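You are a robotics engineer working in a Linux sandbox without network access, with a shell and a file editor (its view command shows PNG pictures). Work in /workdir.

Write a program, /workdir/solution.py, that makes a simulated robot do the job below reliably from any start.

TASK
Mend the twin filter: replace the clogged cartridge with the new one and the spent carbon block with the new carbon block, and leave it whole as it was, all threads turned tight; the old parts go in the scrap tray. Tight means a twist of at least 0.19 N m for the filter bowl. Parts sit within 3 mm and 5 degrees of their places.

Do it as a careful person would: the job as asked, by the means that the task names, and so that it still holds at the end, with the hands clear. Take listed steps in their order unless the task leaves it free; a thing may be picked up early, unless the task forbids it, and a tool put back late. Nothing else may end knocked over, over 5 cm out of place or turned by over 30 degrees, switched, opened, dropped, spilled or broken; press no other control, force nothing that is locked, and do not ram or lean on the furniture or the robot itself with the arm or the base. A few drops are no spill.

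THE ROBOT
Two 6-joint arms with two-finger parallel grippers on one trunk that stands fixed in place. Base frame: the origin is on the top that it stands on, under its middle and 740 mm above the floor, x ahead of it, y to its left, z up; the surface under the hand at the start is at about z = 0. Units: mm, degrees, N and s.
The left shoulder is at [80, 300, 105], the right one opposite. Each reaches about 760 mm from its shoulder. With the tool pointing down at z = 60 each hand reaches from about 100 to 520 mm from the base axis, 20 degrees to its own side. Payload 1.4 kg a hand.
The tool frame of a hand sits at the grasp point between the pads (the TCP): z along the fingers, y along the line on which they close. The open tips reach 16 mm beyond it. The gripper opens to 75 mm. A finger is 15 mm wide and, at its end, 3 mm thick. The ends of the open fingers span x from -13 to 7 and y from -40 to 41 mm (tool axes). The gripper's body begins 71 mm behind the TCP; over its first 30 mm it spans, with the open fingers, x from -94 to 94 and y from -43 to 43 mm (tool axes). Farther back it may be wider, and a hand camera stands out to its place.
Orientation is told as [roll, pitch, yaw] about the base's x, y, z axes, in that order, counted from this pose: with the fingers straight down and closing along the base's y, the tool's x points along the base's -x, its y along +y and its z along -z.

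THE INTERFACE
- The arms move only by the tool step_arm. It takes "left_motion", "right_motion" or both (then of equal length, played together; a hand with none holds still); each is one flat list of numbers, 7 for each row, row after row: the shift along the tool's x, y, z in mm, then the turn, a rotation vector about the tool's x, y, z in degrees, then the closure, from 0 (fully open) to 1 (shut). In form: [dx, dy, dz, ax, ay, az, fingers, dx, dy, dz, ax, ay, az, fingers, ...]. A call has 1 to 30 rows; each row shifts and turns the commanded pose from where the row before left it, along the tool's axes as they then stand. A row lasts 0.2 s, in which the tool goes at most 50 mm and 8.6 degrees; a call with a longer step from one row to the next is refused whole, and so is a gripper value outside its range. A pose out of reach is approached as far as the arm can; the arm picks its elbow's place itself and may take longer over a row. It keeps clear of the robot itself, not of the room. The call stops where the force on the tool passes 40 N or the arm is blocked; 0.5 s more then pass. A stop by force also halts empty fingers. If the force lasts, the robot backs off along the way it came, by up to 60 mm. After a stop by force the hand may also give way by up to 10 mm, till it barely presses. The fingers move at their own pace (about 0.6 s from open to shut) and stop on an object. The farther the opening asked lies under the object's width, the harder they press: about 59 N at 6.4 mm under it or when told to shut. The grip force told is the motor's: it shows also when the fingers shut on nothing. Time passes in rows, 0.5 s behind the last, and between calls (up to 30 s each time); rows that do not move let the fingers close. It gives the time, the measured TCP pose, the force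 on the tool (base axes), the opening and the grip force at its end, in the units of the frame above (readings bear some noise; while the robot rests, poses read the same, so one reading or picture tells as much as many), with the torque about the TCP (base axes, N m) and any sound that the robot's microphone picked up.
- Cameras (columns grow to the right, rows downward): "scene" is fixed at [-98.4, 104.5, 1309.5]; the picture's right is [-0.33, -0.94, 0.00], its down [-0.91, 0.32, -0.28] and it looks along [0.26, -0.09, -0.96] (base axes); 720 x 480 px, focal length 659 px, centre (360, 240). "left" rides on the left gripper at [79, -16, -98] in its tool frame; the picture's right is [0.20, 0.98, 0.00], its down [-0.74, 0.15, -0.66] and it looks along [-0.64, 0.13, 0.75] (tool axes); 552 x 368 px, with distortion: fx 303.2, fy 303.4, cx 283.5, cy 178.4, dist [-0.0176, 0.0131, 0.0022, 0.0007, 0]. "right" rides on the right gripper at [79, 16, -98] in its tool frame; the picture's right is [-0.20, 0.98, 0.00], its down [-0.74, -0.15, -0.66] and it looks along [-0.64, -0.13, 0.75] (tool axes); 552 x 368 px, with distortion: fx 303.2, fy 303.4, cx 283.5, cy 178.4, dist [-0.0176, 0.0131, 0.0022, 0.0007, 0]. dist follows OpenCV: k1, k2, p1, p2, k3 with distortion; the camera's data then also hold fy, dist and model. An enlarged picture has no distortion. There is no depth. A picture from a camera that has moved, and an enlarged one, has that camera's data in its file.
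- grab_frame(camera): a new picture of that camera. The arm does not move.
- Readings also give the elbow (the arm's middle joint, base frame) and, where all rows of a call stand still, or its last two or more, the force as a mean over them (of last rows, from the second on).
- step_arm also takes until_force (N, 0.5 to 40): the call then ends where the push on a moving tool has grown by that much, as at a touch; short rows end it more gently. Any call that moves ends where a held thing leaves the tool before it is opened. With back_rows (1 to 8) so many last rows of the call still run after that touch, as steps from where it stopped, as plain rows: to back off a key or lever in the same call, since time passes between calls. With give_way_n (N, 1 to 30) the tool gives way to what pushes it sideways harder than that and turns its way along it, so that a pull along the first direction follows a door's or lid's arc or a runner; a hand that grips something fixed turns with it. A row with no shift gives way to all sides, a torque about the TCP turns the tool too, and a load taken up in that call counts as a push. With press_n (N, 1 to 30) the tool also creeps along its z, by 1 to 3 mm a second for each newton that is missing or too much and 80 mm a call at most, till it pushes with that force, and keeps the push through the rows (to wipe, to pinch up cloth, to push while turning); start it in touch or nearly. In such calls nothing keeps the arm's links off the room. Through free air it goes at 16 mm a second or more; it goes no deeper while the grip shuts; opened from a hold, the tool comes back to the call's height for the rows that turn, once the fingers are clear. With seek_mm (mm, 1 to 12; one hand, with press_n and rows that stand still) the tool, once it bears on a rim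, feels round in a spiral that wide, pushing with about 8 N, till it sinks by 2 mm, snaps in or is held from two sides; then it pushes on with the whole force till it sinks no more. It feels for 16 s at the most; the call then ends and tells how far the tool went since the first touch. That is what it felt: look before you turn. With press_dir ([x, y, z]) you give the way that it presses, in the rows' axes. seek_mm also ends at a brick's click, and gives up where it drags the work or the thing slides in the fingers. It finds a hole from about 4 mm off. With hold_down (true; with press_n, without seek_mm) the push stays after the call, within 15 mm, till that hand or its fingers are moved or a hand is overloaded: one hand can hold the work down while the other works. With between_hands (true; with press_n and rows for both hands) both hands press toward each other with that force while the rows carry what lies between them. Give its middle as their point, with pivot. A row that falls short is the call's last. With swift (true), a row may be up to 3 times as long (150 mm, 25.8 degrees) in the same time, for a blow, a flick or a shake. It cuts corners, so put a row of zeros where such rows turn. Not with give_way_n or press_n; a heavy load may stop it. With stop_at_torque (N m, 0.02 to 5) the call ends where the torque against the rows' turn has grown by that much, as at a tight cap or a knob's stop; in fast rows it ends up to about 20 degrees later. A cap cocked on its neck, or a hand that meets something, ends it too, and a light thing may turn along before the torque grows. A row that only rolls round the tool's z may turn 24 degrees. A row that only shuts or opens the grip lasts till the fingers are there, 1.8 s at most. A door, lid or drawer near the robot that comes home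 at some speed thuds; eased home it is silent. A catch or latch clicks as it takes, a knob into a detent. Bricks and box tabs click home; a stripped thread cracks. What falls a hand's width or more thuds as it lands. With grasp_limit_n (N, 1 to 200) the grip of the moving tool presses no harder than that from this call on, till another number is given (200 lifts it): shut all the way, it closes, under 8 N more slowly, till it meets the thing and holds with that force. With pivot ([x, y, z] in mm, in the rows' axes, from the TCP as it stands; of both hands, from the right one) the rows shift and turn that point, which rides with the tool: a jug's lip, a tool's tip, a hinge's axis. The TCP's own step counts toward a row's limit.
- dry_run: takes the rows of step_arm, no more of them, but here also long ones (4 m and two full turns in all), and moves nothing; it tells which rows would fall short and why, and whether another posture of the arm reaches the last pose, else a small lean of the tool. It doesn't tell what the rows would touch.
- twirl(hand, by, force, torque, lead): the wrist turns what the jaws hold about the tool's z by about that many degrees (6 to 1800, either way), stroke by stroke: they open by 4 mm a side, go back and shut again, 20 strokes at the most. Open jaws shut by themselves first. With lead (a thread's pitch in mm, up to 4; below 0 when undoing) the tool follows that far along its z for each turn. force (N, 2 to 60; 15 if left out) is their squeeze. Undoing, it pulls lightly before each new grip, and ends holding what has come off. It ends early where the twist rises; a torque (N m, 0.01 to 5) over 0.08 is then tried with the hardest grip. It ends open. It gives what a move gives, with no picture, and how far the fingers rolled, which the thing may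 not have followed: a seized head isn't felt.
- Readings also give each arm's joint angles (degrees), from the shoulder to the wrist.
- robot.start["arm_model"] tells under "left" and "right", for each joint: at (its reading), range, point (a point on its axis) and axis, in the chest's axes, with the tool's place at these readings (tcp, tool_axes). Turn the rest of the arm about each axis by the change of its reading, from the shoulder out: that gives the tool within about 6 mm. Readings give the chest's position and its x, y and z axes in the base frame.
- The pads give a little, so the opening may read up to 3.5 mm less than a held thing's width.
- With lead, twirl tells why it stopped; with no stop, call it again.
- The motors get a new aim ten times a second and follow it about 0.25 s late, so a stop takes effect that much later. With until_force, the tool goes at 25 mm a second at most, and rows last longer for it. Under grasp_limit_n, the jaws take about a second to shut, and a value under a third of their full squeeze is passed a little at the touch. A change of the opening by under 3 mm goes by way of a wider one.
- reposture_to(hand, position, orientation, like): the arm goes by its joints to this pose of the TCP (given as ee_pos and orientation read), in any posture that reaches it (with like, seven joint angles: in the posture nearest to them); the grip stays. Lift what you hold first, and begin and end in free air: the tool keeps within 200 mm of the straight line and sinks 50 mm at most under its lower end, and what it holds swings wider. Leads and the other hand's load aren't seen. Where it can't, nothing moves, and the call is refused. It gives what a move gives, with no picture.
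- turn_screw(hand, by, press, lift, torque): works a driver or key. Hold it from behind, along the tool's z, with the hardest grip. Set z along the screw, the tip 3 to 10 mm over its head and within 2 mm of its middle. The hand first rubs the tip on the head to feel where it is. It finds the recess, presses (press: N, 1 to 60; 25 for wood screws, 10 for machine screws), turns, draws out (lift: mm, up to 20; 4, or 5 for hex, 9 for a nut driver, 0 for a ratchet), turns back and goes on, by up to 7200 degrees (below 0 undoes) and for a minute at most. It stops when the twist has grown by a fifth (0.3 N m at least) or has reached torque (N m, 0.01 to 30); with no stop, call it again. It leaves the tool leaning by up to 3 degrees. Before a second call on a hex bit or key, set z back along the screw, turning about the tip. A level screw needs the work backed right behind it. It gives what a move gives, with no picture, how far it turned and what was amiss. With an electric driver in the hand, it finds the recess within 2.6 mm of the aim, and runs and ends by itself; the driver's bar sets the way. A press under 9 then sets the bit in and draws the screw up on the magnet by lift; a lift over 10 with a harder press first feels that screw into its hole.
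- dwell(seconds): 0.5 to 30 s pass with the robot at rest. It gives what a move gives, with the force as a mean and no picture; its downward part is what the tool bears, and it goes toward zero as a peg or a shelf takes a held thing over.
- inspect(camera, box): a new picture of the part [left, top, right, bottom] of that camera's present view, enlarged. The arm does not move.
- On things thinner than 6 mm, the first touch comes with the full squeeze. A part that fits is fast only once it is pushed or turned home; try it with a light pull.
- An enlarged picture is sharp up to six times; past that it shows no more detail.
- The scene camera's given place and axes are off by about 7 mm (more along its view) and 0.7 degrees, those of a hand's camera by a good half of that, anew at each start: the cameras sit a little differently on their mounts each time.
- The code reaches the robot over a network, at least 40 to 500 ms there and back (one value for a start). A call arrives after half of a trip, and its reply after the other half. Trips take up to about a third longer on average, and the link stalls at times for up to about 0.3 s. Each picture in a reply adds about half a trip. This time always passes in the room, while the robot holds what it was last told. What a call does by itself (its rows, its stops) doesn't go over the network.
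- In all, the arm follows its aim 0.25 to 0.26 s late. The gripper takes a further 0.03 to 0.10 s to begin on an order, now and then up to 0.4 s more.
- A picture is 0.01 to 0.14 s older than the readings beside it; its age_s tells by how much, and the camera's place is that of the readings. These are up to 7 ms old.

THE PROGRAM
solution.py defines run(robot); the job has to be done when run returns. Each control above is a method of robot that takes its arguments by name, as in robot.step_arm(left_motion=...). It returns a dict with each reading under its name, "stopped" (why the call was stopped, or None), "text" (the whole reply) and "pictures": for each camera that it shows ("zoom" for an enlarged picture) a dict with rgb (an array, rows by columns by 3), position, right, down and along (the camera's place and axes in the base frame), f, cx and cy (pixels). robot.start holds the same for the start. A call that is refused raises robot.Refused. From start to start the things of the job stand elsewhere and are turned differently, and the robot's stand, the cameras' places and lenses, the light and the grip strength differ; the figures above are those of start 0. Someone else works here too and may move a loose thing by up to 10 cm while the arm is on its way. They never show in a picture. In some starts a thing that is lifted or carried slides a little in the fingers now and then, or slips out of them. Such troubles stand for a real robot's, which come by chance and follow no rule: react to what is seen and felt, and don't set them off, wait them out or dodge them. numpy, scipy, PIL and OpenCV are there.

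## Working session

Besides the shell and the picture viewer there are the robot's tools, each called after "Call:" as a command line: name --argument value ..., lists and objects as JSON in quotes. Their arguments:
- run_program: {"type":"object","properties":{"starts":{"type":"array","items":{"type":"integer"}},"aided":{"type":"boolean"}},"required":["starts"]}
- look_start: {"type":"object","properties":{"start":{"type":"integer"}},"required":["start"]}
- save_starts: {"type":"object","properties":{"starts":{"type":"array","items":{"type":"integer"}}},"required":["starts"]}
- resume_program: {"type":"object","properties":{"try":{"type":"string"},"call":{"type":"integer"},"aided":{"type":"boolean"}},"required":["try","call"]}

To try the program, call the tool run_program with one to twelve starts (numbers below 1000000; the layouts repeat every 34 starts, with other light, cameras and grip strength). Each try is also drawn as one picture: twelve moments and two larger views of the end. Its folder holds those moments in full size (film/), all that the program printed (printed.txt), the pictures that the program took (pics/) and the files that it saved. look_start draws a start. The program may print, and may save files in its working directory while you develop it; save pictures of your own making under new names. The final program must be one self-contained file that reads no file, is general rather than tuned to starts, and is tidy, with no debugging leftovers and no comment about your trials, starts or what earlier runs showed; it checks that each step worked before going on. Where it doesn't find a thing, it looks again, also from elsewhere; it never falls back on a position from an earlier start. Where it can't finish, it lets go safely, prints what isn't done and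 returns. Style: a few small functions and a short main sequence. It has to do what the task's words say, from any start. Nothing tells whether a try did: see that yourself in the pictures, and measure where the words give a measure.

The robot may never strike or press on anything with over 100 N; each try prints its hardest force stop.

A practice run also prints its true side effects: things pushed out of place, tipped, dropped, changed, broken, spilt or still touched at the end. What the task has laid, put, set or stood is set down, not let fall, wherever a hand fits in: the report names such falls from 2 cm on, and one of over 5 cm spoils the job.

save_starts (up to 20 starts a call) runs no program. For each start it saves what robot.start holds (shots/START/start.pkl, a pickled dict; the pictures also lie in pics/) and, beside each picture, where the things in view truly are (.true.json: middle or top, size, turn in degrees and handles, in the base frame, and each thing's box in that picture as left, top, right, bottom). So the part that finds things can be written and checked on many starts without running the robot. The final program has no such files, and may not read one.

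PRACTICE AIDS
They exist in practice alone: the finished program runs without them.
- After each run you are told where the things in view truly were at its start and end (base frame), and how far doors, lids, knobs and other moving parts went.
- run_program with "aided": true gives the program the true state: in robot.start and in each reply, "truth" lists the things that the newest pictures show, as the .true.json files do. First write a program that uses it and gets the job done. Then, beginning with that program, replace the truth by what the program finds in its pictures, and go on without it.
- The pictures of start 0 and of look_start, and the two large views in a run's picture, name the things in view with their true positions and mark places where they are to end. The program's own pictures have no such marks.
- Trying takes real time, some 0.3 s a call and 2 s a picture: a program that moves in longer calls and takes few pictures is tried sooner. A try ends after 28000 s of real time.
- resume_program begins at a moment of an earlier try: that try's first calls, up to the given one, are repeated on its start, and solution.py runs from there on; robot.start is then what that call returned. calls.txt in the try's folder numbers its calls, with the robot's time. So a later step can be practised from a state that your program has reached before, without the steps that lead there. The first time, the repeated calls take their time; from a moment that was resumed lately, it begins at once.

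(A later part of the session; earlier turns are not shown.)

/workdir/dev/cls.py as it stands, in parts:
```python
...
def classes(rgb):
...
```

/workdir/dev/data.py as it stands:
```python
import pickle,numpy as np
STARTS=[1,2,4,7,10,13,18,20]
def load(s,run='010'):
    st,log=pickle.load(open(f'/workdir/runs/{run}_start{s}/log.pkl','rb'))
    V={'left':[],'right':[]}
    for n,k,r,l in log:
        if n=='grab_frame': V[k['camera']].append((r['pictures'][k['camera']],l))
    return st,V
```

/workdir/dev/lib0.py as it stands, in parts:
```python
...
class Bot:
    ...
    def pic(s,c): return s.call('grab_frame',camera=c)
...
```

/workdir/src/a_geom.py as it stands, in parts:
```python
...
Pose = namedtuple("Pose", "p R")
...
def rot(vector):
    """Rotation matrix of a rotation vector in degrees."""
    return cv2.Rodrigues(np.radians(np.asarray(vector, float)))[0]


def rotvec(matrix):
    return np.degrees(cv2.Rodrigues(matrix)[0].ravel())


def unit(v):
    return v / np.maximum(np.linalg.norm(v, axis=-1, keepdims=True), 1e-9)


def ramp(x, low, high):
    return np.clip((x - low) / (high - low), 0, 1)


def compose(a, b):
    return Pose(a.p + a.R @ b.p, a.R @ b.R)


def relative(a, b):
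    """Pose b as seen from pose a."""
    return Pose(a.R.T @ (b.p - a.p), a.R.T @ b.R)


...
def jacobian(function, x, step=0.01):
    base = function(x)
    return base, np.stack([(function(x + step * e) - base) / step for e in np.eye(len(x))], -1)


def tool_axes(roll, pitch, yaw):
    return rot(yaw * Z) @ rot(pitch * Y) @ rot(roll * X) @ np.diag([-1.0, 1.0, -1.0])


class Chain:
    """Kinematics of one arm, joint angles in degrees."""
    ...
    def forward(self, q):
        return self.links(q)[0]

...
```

View /workdir/t.png

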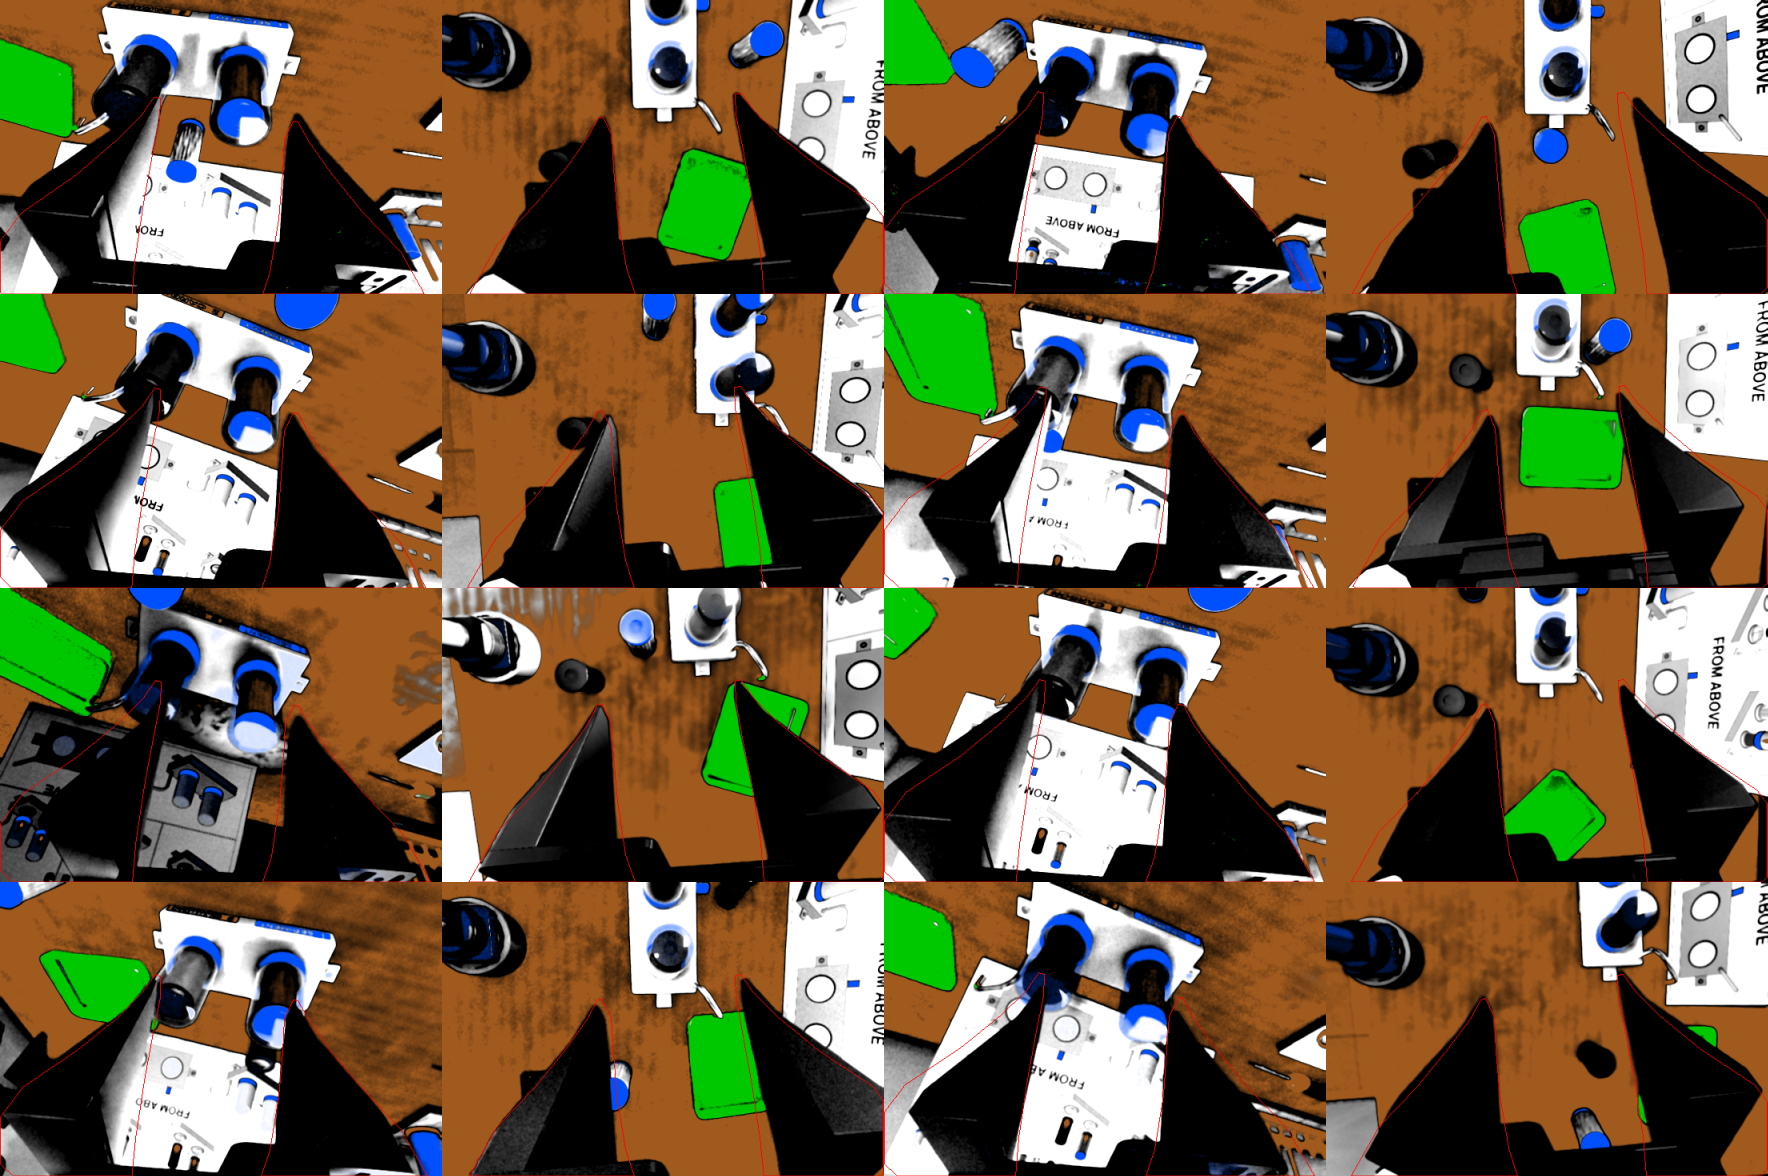

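```bash
cd /workdir; cat > src/b_vision.py <<'E'


# ---------------------------------------------------------------- shapes

# Weights over the colour classes: wood, white, dark, blue, green.
NOT_WOOD, WHITE, DARK, BLUE, GREEN = range(5)
TINTS = np.array([[0, 1, 1, 1, 1], [0, 1, 0, 0, 0], [0, .3, 1, 0, 0], [0, 0, 0, 1, 0], [0, 0, 0, 0, 1]], np.float32)

# A shape is a list of convex pieces; each hides the outlines of those before it.
Piece = namedtuple("Piece", "cloud tint")
Fit = namedtuple("Fit", "pose root rest share count")


def drum(radius, low, high, y=0.0):
    angles = np.linspace(0, 2 * np.pi, 48, endpoint=False)
    return np.array([[radius * np.cos(a), y + radius * np.sin(a), z] for z in (low, high) for a in angles])


def rounded_box(low, high, radius):
    ball = np.array([[np.cos(a) * np.cos(e), np.sin(a) * np.cos(e), np.sin(e)]
                     for a in np.radians(np.arange(0, 360, 22.5)) for e in np.radians(np.arange(-90, 91, 22.5))])
    ends = np.array([np.add(low, radius), np.subtract(high, radius)])
    corners = np.array([[x, y, z] for x in ends[:, 0] for y in ends[:, 1] for z in ends[:, 2]])
    return np.unique((corners[:, None] + radius * ball).reshape(-1, 3).round(3), axis=0)


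def finger_sections(gap, side, table):
    """Corners of a finger's cross-sections in the tool frame."""
    return np.array([[[x, side * (gap / 2 + y), z] for x in (front, back) for y in (0, thick)]
                     for z, front, back, thick in table])


# z, front x, back x, thickness
FINGER = [[17, 8, -6, 3], [0, 8, -18, 5], [-20, 8, -34, 10], [-40, 8, -58, 17], [-56, 8, -98, 25], [-72, 8, -100, 25]]


def finger_shape(gap):
    sections = [finger_sections(gap, side, FINGER) for side in (-1, 1)]
    return [Piece(np.vstack(pair), None) for finger in sections for pair in zip(finger, finger[1:])]


# ---------------------------------------------------------------- pictures

def sample(image, uv):
    flat = uv.astype(np.float32).reshape(len(uv), -1, 2)
    values = cv2.remap(image, flat[..., 0], flat[..., 1], cv2.INTER_LINEAR, borderMode=cv2.BORDER_CONSTANT)
    return values.reshape(uv.shape[:-1] + image.shape[2:])


class View:
    """A hand camera's picture, sorted into colour classes. Poses given to it are in the camera's frame."""

    def __init__(self, picture, tool, gap, margin=7):
        self.focal = np.array([picture["f"], picture.get("fy", picture["f"])])
        self.centre = np.array([picture["cx"], picture["cy"]]) - 0.5
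        self.dist = picture.get("dist", np.zeros(5))
        self.colour = cv2.GaussianBlur(picture["rgb"].astype(np.float32), (0, 0), 0.8) + 5
        fingers = self.cover(finger_shape(gap), tool)
        self.inside = np.pad(np.ones(np.subtract(fingers.shape, 6), np.float32), 3)
        self.inside[-75:] = 0
        self.free = self.inside * (1 - cv2.dilate(fingers, np.ones((2 * margin + 1,) * 2)))
        log = np.log(self.colour)
        grey = np.median((log - log[..., 1:2])[cv2.erode(fingers, np.ones((25, 25))) > 0], axis=0)
        r, g, b = (log - grey).transpose(2, 0, 1)
        green = ramp(g - np.maximum(r, b), 0.05, 0.14)
        blue = ramp(b - r, 0.12, 0.40) * (1 - green)
        wood = ramp(r - b, 0.12, 0.36) * (1 - green)
        table = np.percentile(b[wood * self.free > 0.5], 35) if (wood * self.free > 0.5).any() else np.median(b)
        neutral = 1 - green - blue - wood
        white = neutral * ramp(b - table, 0.4, 0.9)
        self.tints = np.tensordot(TINTS, np.stack([wood, white, neutral - white, blue, green]), 1).astype(np.float32)

    def project(self, points, pose):
        q = points @ pose.R.T + pose.p
        x, y = np.moveaxis(q[..., :2] / np.maximum(q[..., 2:], 5), -1, 0)
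        k1, k2, p1, p2, k3 = self.dist
        r = np.minimum(x * x + y * y, 2)
        gain = 1 + r * (k1 + r * (k2 + r * k3))
        bent = [x * gain + 2 * p1 * x * y + p2 * (r + 2 * x * x), y * gain + p1 * (r + 2 * y * y) + 2 * p2 * x * y]
        return np.stack(bent, -1) * self.focal + self.centre

    def cover(self, shape, pose):
        """Mask of the pixels that the shape takes up."""
        mask = np.zeros(self.colour.shape[:2], np.float32)
        for piece in shape:
            uv = np.clip(self.project(piece.cloud, pose), -5000, 5000)
            cv2.fillConvexPoly(mask, cv2.convexHull(uv.round().astype(np.int32)), 1)
        return mask

    def outline(self, shape, pose):
        """Points on the unhidden outlines of a shape, their outward normals in the picture and their tints."""
        hidden, found = np.zeros_like(self.free), []
        for piece in reversed(shape):
            if piece.tint is not None:
                uv = self.project(piece.cloud, pose)
                ring = cv2.convexHull(uv.astype(np.float32), returnPoints=False).ravel()
                ring = np.append(ring, ring[0])
                run = np.append(0, np.cumsum(np.linalg.norm(np.diff(uv[ring], axis=0), axis=1)))
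                marks = np.linspace(0, run[-1], int(np.clip(run[-1] / 4, 8, 300)), endpoint=False)
                ahead, points, behind = (np.stack([np.interp(marks + d, run, c, period=run[-1])
                                                   for c in piece.cloud[ring].T], -1) for d in (1, 0, -1))
                along = unit(self.project(ahead, pose) - self.project(behind, pose))
                keep = sample(hidden, self.project(points, pose)) == 0
                found.append((points[keep], along[keep, ::-1] * [1, -1], np.full(keep.sum(), piece.tint)))
            hidden = np.maximum(hidden, cv2.dilate(self.cover([piece], pose), np.ones((3, 3))))
        return [np.concatenate(column) for column in zip(*found)]

    def contrast(self, uv, normals, tints, width, free):
        """How much more the inside of an edge has its tint than the outside; zero where it can't be seen."""
        result = np.zeros(uv.shape[:-1], np.float32)
        for tint in np.unique(tints):
            rows = tints == tint
            step = width * normals[rows, None]
            result[rows] = sample(self.tints[tint], uv[rows] - step) - sample(self.tints[tint], uv[rows] + step)
        return result * sample(free, uv)

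    def slopes(self, points, pose):
        """Picture places of the points, and their rates for a small move of the shape in its own frame."""
        return jacobian(lambda step: self.project(points, moved(pose, step)), np.zeros(6))

    def search(self, shape, pose, spread, free):
        """The pose within the spread at which the outline best parts the colours."""
        points, normals, tints = self.outline(shape, pose)
        few = slice(None, None, len(points) // 120 + 1)
        uv, slopes = self.slopes(points[few], pose)
        mean, scatter, random = np.zeros(6), np.eye(6) * 1.5, np.random.default_rng(0)
        for width in (7, 5, 3.5, 2.5):
            trials = mean + random.standard_normal((1500, 6)) @ scatter.T
            shifted = uv[:, None] + (slopes @ spread @ trials.T).transpose(0, 2, 1)
            score = self.contrast(shifted, normals[few], tints[few], width, free).sum(0) - 0.3 * (trials ** 2).sum(1)
            best = trials[np.argsort(score)[-30:]]
            mean, scatter = best[-5:].mean(0), np.linalg.cholesky(1.5 * np.cov(best.T) + 1e-6 * np.eye(6))
        return mean

    def edge_shifts(self, uv, normals, tints, reach, free):
        """Distance from each outline point to the nearest fitting edge, and that edge's clearness."""
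        steps = np.arange(-reach, reach + 0.1, 0.25)
        lines = uv[:, None] + steps[:, None] * normals[:, None]
        clear = self.contrast(lines, normals, tints, 2, free)
        sharp = np.linalg.norm(sample(self.colour, lines - normals[:, None]) - sample(self.colour, lines + normals[:, None]), axis=2)
        peak = np.zeros(sharp.shape, bool)
        peak[:, 1:-1] = (sharp[:, 1:-1] >= sharp[:, :-2]) & (sharp[:, 1:-1] > sharp[:, 2:])
        merit = peak * ramp(clear, 0.1, 0.5) * ramp(sharp, 5, 20)
        best = (merit * np.sqrt(sharp) * (1 - 0.5 * (steps / reach) ** 2)).argmax(1)
        return steps[best], merit[np.arange(len(uv)), best]

    def align(self, shape, guess, spread, free=None):
        """Fit a shape's pose to the picture. The guess is off by spread @ (unit normal noise)."""
        free = self.free if free is None else free
        state = self.search(shape, guess, spread, free)
        for reach in (6, 4, 3, 3):
            pose = moved(guess, spread @ state)
            points, normals, tints = self.outline(shape, pose)
            uv, slopes = self.slopes(points, pose)
            shifts, merit = self.edge_shifts(uv, normals, tints, reach, free)
            rates = np.einsum("ni,nij->nj", normals, slopes)
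            rows, change = rates @ spread, np.zeros(6)
            for scale in (reach / 2, reach / 4, reach / 6, reach / 6):
                weight = merit / (1 + ((shifts - rows @ change) / scale) ** 2) / EDGE_NOISE ** 2
                change = np.linalg.solve((rows.T * weight) @ rows + np.eye(6), (rows.T * weight) @ shifts - state)
            state = state + change
        misses = shifts - rows @ change
        count = (merit * (np.abs(misses) < 1.2)).sum()
        basis, root = np.linalg.qr(np.vstack([rates * np.sqrt(weight)[:, None], 1e-6 * np.eye(6)]))
        rest = basis[:-6].T @ (misses * np.sqrt(weight))
        self.debug = (uv, normals, shifts, merit, misses, points, tints)
        return Fit(moved(guess, spread @ state), root, rest, count / max(sample(free, uv).sum(), 1), count)


EDGE_NOISE = 1.0


def moved(pose, step):
    """The pose after a step along and about its own axes."""
    return compose(pose, Pose(step[:3], rot(step[3:])))


def step_between(a, b):
    """The step that moves pose a onto pose b."""
    between = relative(a, b)
    return np.concatenate([between.p, rotvec(between.R)])
E
cat > dev/v2.py <<'E'
import sys; sys.path[:0]=['/workdir/dev']
exec(open('/workdir/src/a_geom.py').read()+open('/workdir/src/b_vision.py').read())
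from data import *
np.set_printoptions(precision=2,suppress=True,linewidth=200)
I=Pose(np.zeros(3),np.eye(3))
def mkview(pic,l,h,mount=None,margin=12):
    tool=Pose(np.array(l[h+'_ee_pos']),tool_axes(*l[h+'_orientation']))
    cam=Pose(np.array(pic['position']),rot(rotvec(np.array([pic['right'],pic['down'],pic['along']]).T)))
    v=View(pic,mount or relative(cam,tool),l[h+'_finger_gap'],margin); v.q=np.array(l[h+'_joint angles'])[Chain.JOINTS]; v.cam=cam; v.tool=tool; v.rgb=pic['rgb']; v.gap=l[h+'_finger_gap']
    return v
def draw(v,sc=1,box=None):
    uv,n,sh,merit,miss=v.debug[:5]
    im=cv2.resize(v.rgb,None,fx=sc,fy=sc,interpolation=cv2.INTER_CUBIC)
    for q,m,e in zip(uv+n*(sh-miss)[:,None],merit,miss):
        cv2.circle(im,tuple((((np.clip(q,-999,999)+.5)*sc-.5)*16).astype(int)),14,(0,255,0) if m>.3 and abs(e)<1.2 else (255,0,0) if m>.3 else (255,255,0),-1,cv2.LINE_AA,4)
    return im if box is None else im[int(box[1]*sc):int(box[3]*sc),int(box[0]*sc):int(box[2]*sc)]
def sheet(ims,cols,name='t.png'):
    ims=list(ims)+[np.zeros_like(ims[0])]*(-len(ims)%cols)
    cv2.imwrite('/workdir/'+name,np.vstack([np.hstack(ims[i:i+cols]) for i in range(0,len(ims),cols)])[...,::-1])
E
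cat > dev/f0.py <<'E'
from v2 import *
ims=[]
for s,h in((1,'left'),(4,'right'),(18,'left'),(13,'right')):
    st,V=load(s); vs=[mkview(*x,h) for x in V[h]]
    m=np.mean([v.rgb for v in vs],0).astype(np.uint8)
    ims.append(cv2.resize(m[90:290,110:470],None,fx=2.5,fy=2.5,interpolation=cv2.INTER_CUBIC))
sheet(ims,2)
E
cd dev; python f0.py
```

```text
(no output)
```

View /workdir/t.png

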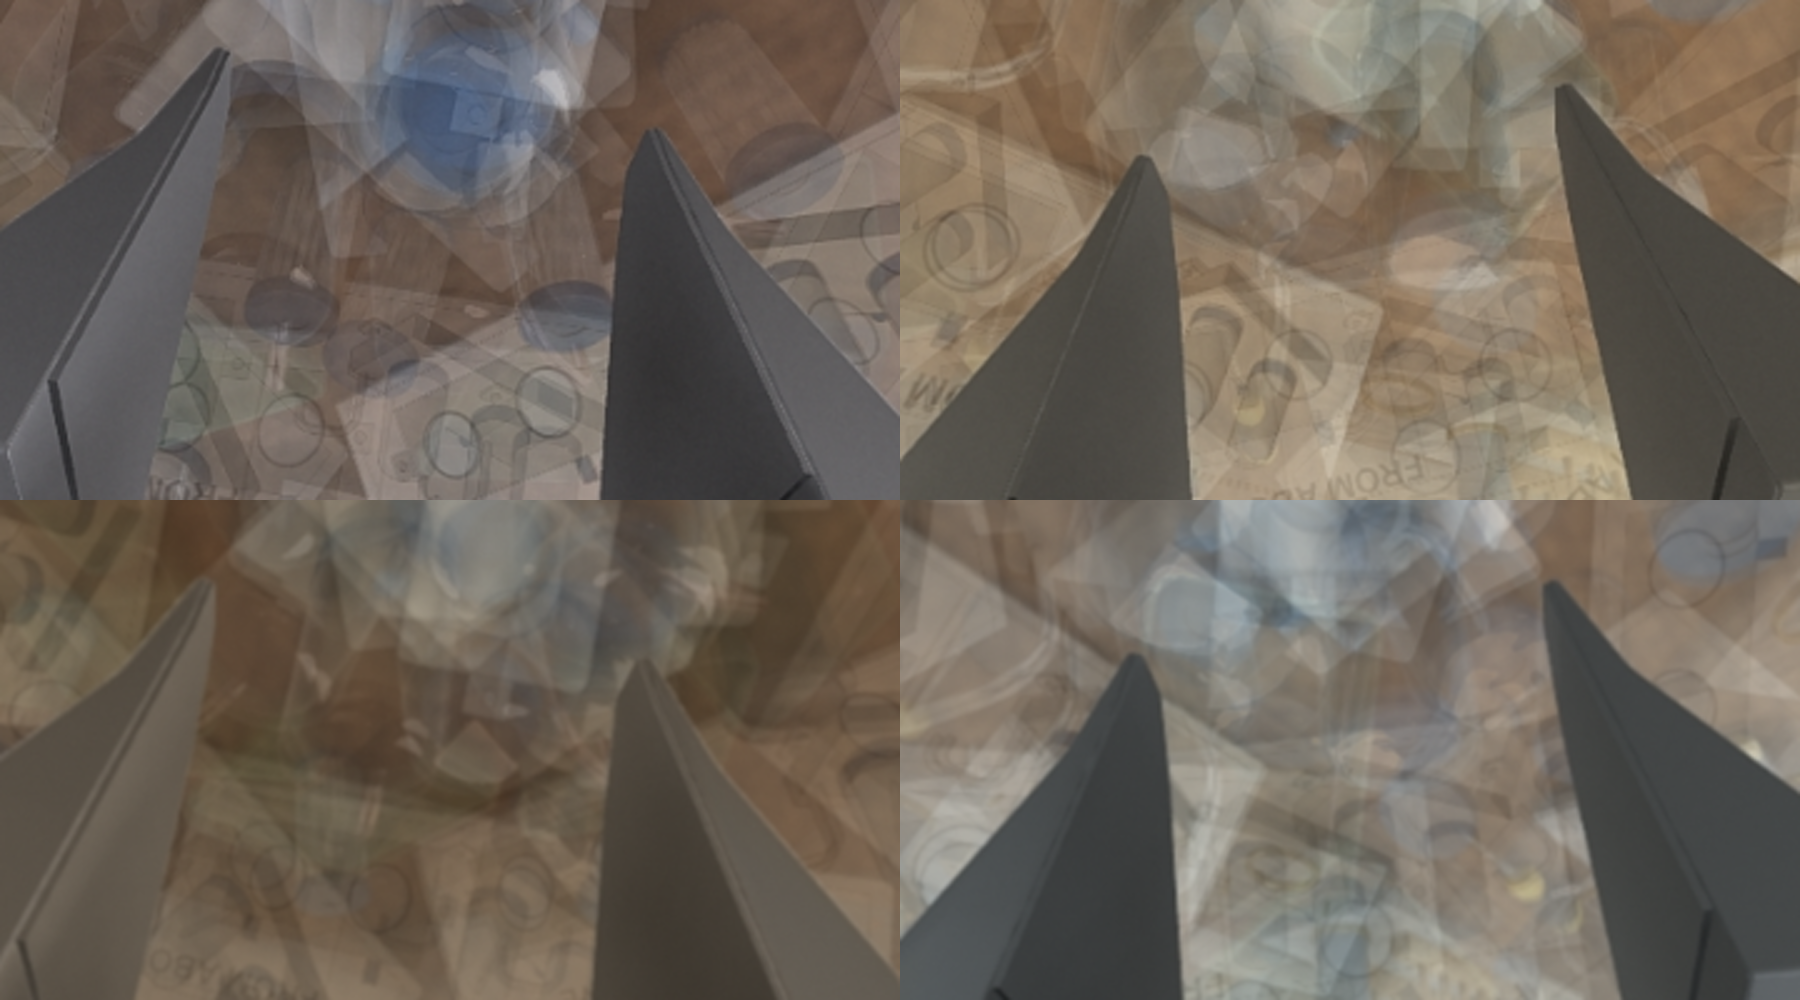

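```bash
cd /workdir; cat >> dev/v2.py <<'E'
def sdist(v,cloud,pose,T):
    uv=v.project(cloud,pose); ring=uv[cv2.convexHull(uv.astype(np.float32),returnPoints=False).ravel()]
    d=np.roll(ring,-1,0)-ring; ok=np.linalg.norm(d,axis=1)>1e-3; n=unit(d[ok])[:,::-1]*[1,-1]
    return (T@n.T-(ring[ok]*n).sum(1)).max(1)
def targets(v,shape,pose,tol=1.5):
    uv,n,sh,merit,miss=v.debug[:5]; ok=(merit>.5)&(abs(miss)<tol); T=(uv+n*sh[:,None])[ok]
    idx=[i for i,p in enumerate(shape) if p.tint is not None]
    if not len(T): return []
    k=np.argmin([abs(sdist(v,shape[i].cloud,pose,T))+99*(v.debug[6][ok]!=shape[i].tint) for i in idx],0)
    return [(i,T[k==j]) for j,i in enumerate(idx) if (k==j).any()]
E
cat > dev/f1.py <<'E'
from v2 import *
from scipy.optimize import least_squares
g0=np.array([7,-5,2.5, -3,7,-20,5, 7,-62,19.]); g=g0.copy()
def shape(g,gap):
    tab=[[16,*g[:3]],g[3:7],[-45,*g[7:10]]]
    return [Piece(np.vstack(pair),NOT_WOOD) for side in(-1,1) for f in [finger_sections(gap,side,tab)] for pair in zip(f,f[1:])]
S=[]
for s,run in [(s,'010') for s in STARTS]+[(0,'004')]:
    st,V=load(s,run)
    for h in V:
        vs=[mkview(*x,h) for x in V[h][:8]]
        v=vs[0]; v.tints=np.mean([x.tints for x in vs],0); v.tints=np.ascontiguousarray(np.min([x.tints for x in vs],0)); v.colour=np.mean([x.colour for x in vs],0); v.rgb=v.colour.clip(0,255).astype(np.uint8)
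        S.append((s,h,v,relative(v.cam,v.tool)))
sig=np.array([2.5,2.5,5,.3,.3,.3])
def mount(n,x): return compose(Pose(x[:3],rot(x[3:])),n)
Xs=np.zeros((len(S),6))
for it in range(4):
    T=[]
    for i,(s,h,v,n) in enumerate(S):
        sp=jacobian(lambda x:step_between(n,mount(n,x*sig)),np.zeros(6))[1]
        f=v.align(shape(g,75),n,sp,v.inside); T.append(targets(v,shape(g,75),f.pose,3 if it<2 else 1.5))
    def res(x):
        sh=shape(x[:10],75); r=[(x[:10]-g0)/5]
        for (s,h,v,n),t,m in zip(S,T,x[10:].reshape(-1,6)):
            r+=[np.arcsinh(sdist(v,sh[k].cloud,mount(n,m),P)*2)/2 for k,P in t]+[m/sig]
        return np.concatenate(r)
    r=least_squares(res,np.r_[g,Xs.ravel()],diff_step=None,max_nfev=8,x_scale='jac'); g=r.x[:10]; Xs=r.x[10:].reshape(-1,6)
    print(g,np.median(abs(r.fun)),[sum(len(P) for k,P in t) for t in T])
for (s,h,v,n),m in zip(S,Xs): print(s,h,m)
print(Xs.mean(0),Xs.std(0))
sheet([draw(v,1.6,(110,90,470,290)) for s,h,v,n in S[:12]],3)
E
cd dev; time python f1.py
```

```text
[  5.91  -5.36   3.13  -3.46   5.53 -21.08   5.45   8.46 -48.76  18.74] 0.313862741915751 [130, 131, 117, 149, 138, 132, 132, 129, 123, 140, 137, 134, 126, 154, 129, 139, 135, 131]
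[  5.62  -5.73   3.41  -5.54   6.43 -22.88   5.06   8.5  -47.62  18.83] 0.3052859718857494 [145, 158, 134, 164, 152, 157, 141, 147, 135, 142, 156, 155, 137, 171, 142, 158, 148, 150]
[  5.85  -5.75   3.13  -7.14   6.96 -23.9    5.     8.57 -47.52  18.83] 0.25582319411936894 [141, 148, 127, 158, 141, 149, 127, 145, 125, 135, 148, 148, 120, 160, 135, 152, 142, 145]
[  5.86  -5.68   3.06  -8.72   7.4  -24.94   5.17   8.51 -47.18  18.94] 0.25150431676775176 [137, 149, 133, 157, 142, 151, 126, 143, 127, 137, 147, 149, 135, 159, 135, 156, 142, 149]
1 left [ 0.46 -6.12 -0.19  0.19  0.08  0.46]
1 right [ 0.3  -1.92  2.57  0.05  0.02 -0.21]
2 left [-2.34 -3.    0.77  0.07 -0.05  0.26]
2 right [ 3.99  2.03 -8.79 -0.1   0.15 -0.03]
4 left [-2.01 -0.12 -1.6   0.14 -0.09  0.04]
4 right [ 2.72  0.17  2.71 -0.14  0.13 -0.11]
7 left [ 2.92  0.17  3.53 -0.12  0.08  0.15]
7 right [ 0.61  0.03  7.99 -0.07  0.05 -0.29]
10 left [ 3.79  2.93  5.08  0.    0.09 -0.1 ]
10 right [-0.94 -0.24 -1.39  0.31 -0.14 -0.07]
13 left [-1.51 -2.5  -6.7   0.03 -0.    0.21]
13 right [ 0.94 -0.49  3.32 -0.11  0.27 -0.06]
18 left [-1.38  1.14 -2.17 -0.26  0.28  0.71]
18 right [ 1.33  2.44 -9.85  0.04 -0.14 -0.45]
20 left [-0.89  3.46  3.38 -0.21  0.01  0.11]
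20 right [-0.29 -3.16 -0.43  0.19 -0.11 -0.45]
0 left [-2.75 -1.05  1.75 -0.04  0.06  0.57]
0 right [ 2.55 -1.77  1.19  0.02  0.01  0.06]
[ 0.42 -0.44  0.07  0.    0.04  0.05] [2.05 2.35 4.55 0.14 0.12 0.31]
real	0m18.237s
user	0m22.659s
sys	0m0.327s
```

View /workdir/t.png

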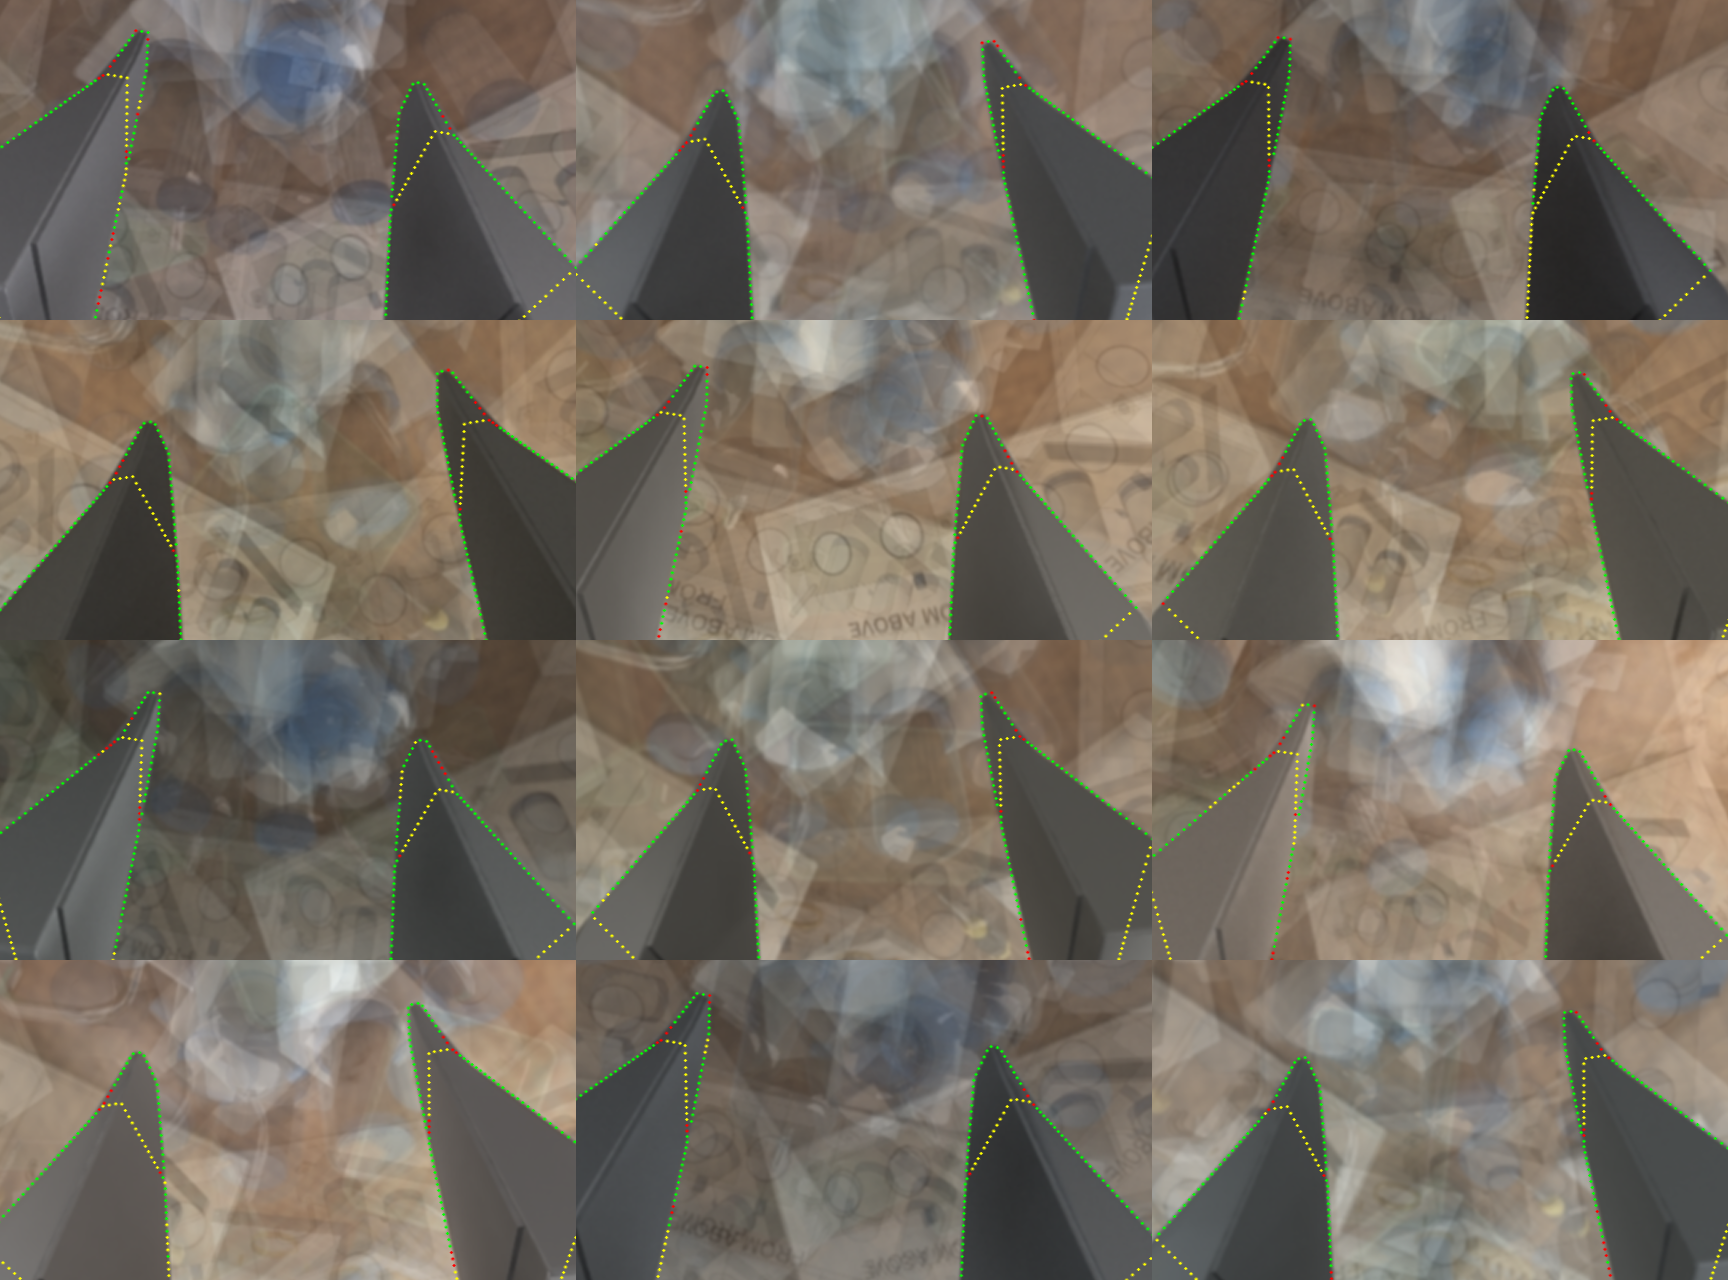

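```bash
cd /workdir/dev; sed -i 's/g0=np.array(\[7,-5,2.5, -3,7,-20,5, 7,-62,19.\])/g0=np.array([6,-5.7,3, -11,7,-25,5.5, 7.5,-48,18.])/; s/for it in range(4)/for it in range(7)/; s/3 if it<2 else 1.5/3/' f1.py; cat >> f1.py <<'E'
pickle.dump({(s,h):mount(n,m) for (s,h,v,n),m in zip(S,Xs)},open('mounts.pkl','wb'))
E
OMP_NUM_THREADS=1 python f1.py | cut -c1-100 | sed -n '1,7p;26p'
cat > g1.py <<'E'
from v2 import *
from scipy.optimize import least_squares
G0=dict(hx=48,hy=100,h=28,r=4,z0=0,tw=12,tl=120,th=3,rc=29.5,c0=28,c1=42,cap=21,zc=120,sy=52)
def fshape(G):
    globals().update(G)
    sh=[Piece(rounded_box([-tw,-tl,0],[tw,tl,th],.01),NOT_WOOD),Piece(rounded_box([-hx,-hy,z0],[hx,hy,h],r),NOT_WOOD)]
    sh+=[Piece(drum(rc,c0,c1,y),BLUE) for y in(sy,-sy)]
    sh+=[Piece(drum(28,42,131,y),None) for y in(52,-52)]
    sh+=[Piece(drum(cap,zc-6,zc,sy),BLUE)]
    return sh
def truthO(st): return np.array([t['centre'] for t in st['truth'] if t['name']=='filter bowl']).mean(0)*[1,1,0]
if __name__=='__main__':
  M=pickle.load(open('mounts.pkl','rb')); shape=fshape(G0); out={}; ims=[]
  for s,run in [(s,'010') for s in STARTS]+[(0,'004')]:
    st,V=load(s,run); O=Pose(truthO(st),np.eye(3))
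    for hand in V:
        ch=Chain(st['arm_model'][hand],np.array(st['chest position'])); m=M[s,hand]; camt=relative(m,I)
        vs=[mkview(*x,hand,m,4) for x in V[hand]]
        def seen(q): return relative(compose(ch.forward(q),camt),O)
        off=np.zeros(6); P=np.eye(6)*3.5**2; meas=[]
        order=[i for i in range(len(vs)) if not(hand=='right' and i==0 and run=='010')]
        if run=='010': order=order[2:]+order[:2]
        for i in order:
            v=vs[i]; g=seen(v.q+off); H=jacobian(lambda d:step_between(g,seen(v.q+off+d)),np.zeros(6))[1]
            C=H@(P+np.eye(6)*.3**2)@H.T+np.diag([1,1,1,.2,.2,.2])**2
            f=v.align(shape,g,np.linalg.cholesky(C))
            if not meas: f=v.align(shape,f.pose,np.linalg.cholesky(C)*.3)
            Q=H@H.T*.2**2+np.diag([.5,.5,.5,.1,.1,.1])**2
            W=np.linalg.inv(np.linalg.cholesky(np.eye(6)+f.root@Q@f.root.T))
            meas.append((v,f,W,i))
            def res(o): return np.concatenate([W@(f.root@step_between(f.pose,seen(v.q+o))-f.rest) for v,f,W,i in meas if f.share>.3]+[o/3.5])
            for _ in range(3):
                r_,J=jacobian(res,off); off=off-np.linalg.lstsq(J,r_,rcond=None)[0]
            P=np.linalg.inv(J.T@J)
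        print(s,hand,off,'share',np.array([f.share for v,f,W,i in meas]),'chi',np.linalg.norm(r_[:-6].reshape(-1,6),axis=1).round(1))
        out[s,hand]=(st['arm_model'][hand],st['chest position'],O,off,[(i,v.q,v.cam,v.tool,f,targets(v,shape,f.pose)) for v,f,W,i in meas])
        ims.append(draw(meas[0][0])[:250,60:500])
  pickle.dump(out,open('fits.pkl','wb')); sheet(ims[:16],4)
E
time OMP_NUM_THREADS=1 python g1.py
```

```text
[  6.71  -5.43   2.53  -9.19   7.26 -24.61   5.99   9.6  -46.71  18.1 ] 0.2966463931050958 [148, 153
[  6.14  -5.62   2.78 -10.63   7.65 -26.03   5.84   9.24 -46.48  18.3 ] 0.24559109547029884 [151, 15
[  5.99  -5.7    2.85 -11.49   7.86 -26.64   5.92   9.24 -46.28  18.31] 0.23780341728997093 [148, 15
[  6.21  -5.7    2.63 -12.07   7.97 -27.03   6.04   9.27 -46.3   18.31] 0.22321288930063077 [148, 15
[  6.15  -5.77   2.64 -12.49   8.01 -27.34   6.14   9.23 -46.32  18.37] 0.2230877100549727 [149, 159
[  6.03  -5.72   2.75 -12.59   8.   -27.33   6.19   9.23 -46.33  18.38] 0.22429259892063103 [148, 16
[  6.14  -5.75   2.65 -12.57   8.01 -27.34   6.16   9.32 -46.16  18.27] 0.22711476766230557 [148, 16
[ 0.41 -0.38  0.22 -0.02  0.04  0.05] [2.13 2.34 4.59 0.15 0.13 0.35]
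1 left [-1.48  4.04 -2.54  4.25  2.9  -1.82] share [0.61 0.61 0.71 0.68 0.67 0.61 0.51 0.64] chi [3.9 2.8 4.5 7.  2.3 3.5 6.1 1.9]
1 right [ 0.44  2.6  -2.13  2.73  2.4  -1.11] share [0.56 0.55 0.5  0.43 0.56 0.38 0.42 0.59] chi [2.3 2.6 3.6 3.1 2.  1.  3.9 1.4]
2 left [ 0.04  0.22 -0.06  0.   -0.77  1.61] share [0.58 0.64 0.56 0.6  0.7  0.59 0.81 0.65] chi [3.  2.3 3.4 4.3 1.5 1.7 4.1 2.6]
2 right [-0.93  2.8  -2.36  3.19  0.21 -2.39] share [0.62 0.67 0.57 0.67 0.64 0.56 0.57 0.67] chi [2.7 2.9 4.4 7.  2.2 2.8 4.1 1.4]
4 left [ 0.52  1.23 -1.55  1.6   2.37  1.74] share [0.62 0.72 0.7  0.73 0.75 0.64 0.73 0.58] chi [4.5 2.6 3.1 4.6 2.5 2.  1.5 1.5]
4 right [ 1.38  0.31 -0.6  -0.45  1.23  0.57] share [0.61 0.57 0.67 0.67 0.6  0.55 0.53 0.6 ] chi [2.9 1.1 3.2 2.6 1.4 0.7 1.9 1.7]
7 left [-0.27  2.1  -1.09  1.53  1.49 -1.06] share [0.54 0.65 0.54 0.5  0.65 0.57 0.58 0.55] chi [4.6 2.4 3.5 4.4 2.2 2.2 5.3 0.9]
7 right [-0.3   2.59 -2.23  2.75  0.73 -3.01] share [0.57 0.56 0.56 0.65 0.57 0.44 0.42 0.57] chi [2.7 2.6 4.2 7.5 1.9 1.4 3.9 1.6]
10 left [-0.18  1.56 -1.09  2.01  1.25 -0.12] share [0.45 0.48 0.75 0.68 0.49 0.5  0.63 0.54] chi [3.6 2.5 3.9 4.6 1.9 3.  2.9 2.5]
10 right [-0.83  1.76 -1.39  3.48  1.21  1.36] share [0.46 0.54 0.62 0.47 0.55 0.55 0.56 0.51] chi [1.8 1.1 2.2 2.4 0.9 0.9 3.4 3.2]
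13 left [ 2.4   0.23  0.09 -1.66  1.67  2.16] share [0.58 0.75 0.54 0.74 0.76 0.66 0.69 0.54] chi [4.5 2.7 4.5 6.8 2.7 1.6 4.8 2.9]
13 right [ 2.86  1.03 -1.47 -1.45  2.06  2.83] share [0.64 0.58 0.65 0.62 0.62 0.53 0.53 0.57] chi [3.5 1.3 3.7 3.3 1.7 2.  2.8 1.5]
18 left [ 1.35 -0.9   1.23 -2.32 -1.19  1.53] share [0.54 0.72 0.55 0.66 0.77 0.64 0.7  0.56] chi [3.  2.1 4.6 5.4 2.  2.2 4.7 3.5]
18 right [-0.25  2.4  -2.28  2.53  0.94 -1.49] share [0.54 0.6  0.52 0.48 0.55 0.47 0.53 0.64] chi [3.  2.3 3.3 3.1 2.2 1.3 3.6 1. ]
20 left [ 1.64  1.62 -2.09  1.19  3.52 -0.69] share [0.52 0.59 0.7  0.58 0.58 0.55 0.59 0.55] chi [4.5 1.6 2.5 4.  2.  1.2 1.5 1.7]
20 right [ 0.58  1.25 -2.11  1.28  0.04  3.38] share [0.53 0.56 0.59 0.71 0.55 0.48 0.6  0.62] chi [2.9 1.4 3.3 3.  1.3 1.  1.9 1.5]
0 left [-2.56  4.04 -2.76  3.93  0.39 -0.46] share [0.64 0.64 0.66 0.57 0.51 0.73 0.72 0.7  0.65 0.63 0.61 0.6  0.71 0.7 ] chi [2.4 1.9 0.9 2.8 2.6 2.3 2.4 1.3 1.3 2.4 1.1 1.3 1.8 1.3]
0 right [ 0.68  1.95 -2.4   2.34  2.79 -0.9 ] share [0.58 0.57 0.54 0.62 0.46 0.66 0.47 0.58 0.62 0.48 0.61 0.55 0.62 0.54] chi [3.6 3.3 1.5 2.1 1.5 2.6 1.4 2.6 2.2 1.7 1.2 1.  2.7 1.1]
real	0m8.784s
user	0m8.792s
sys	0m0.333s
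```

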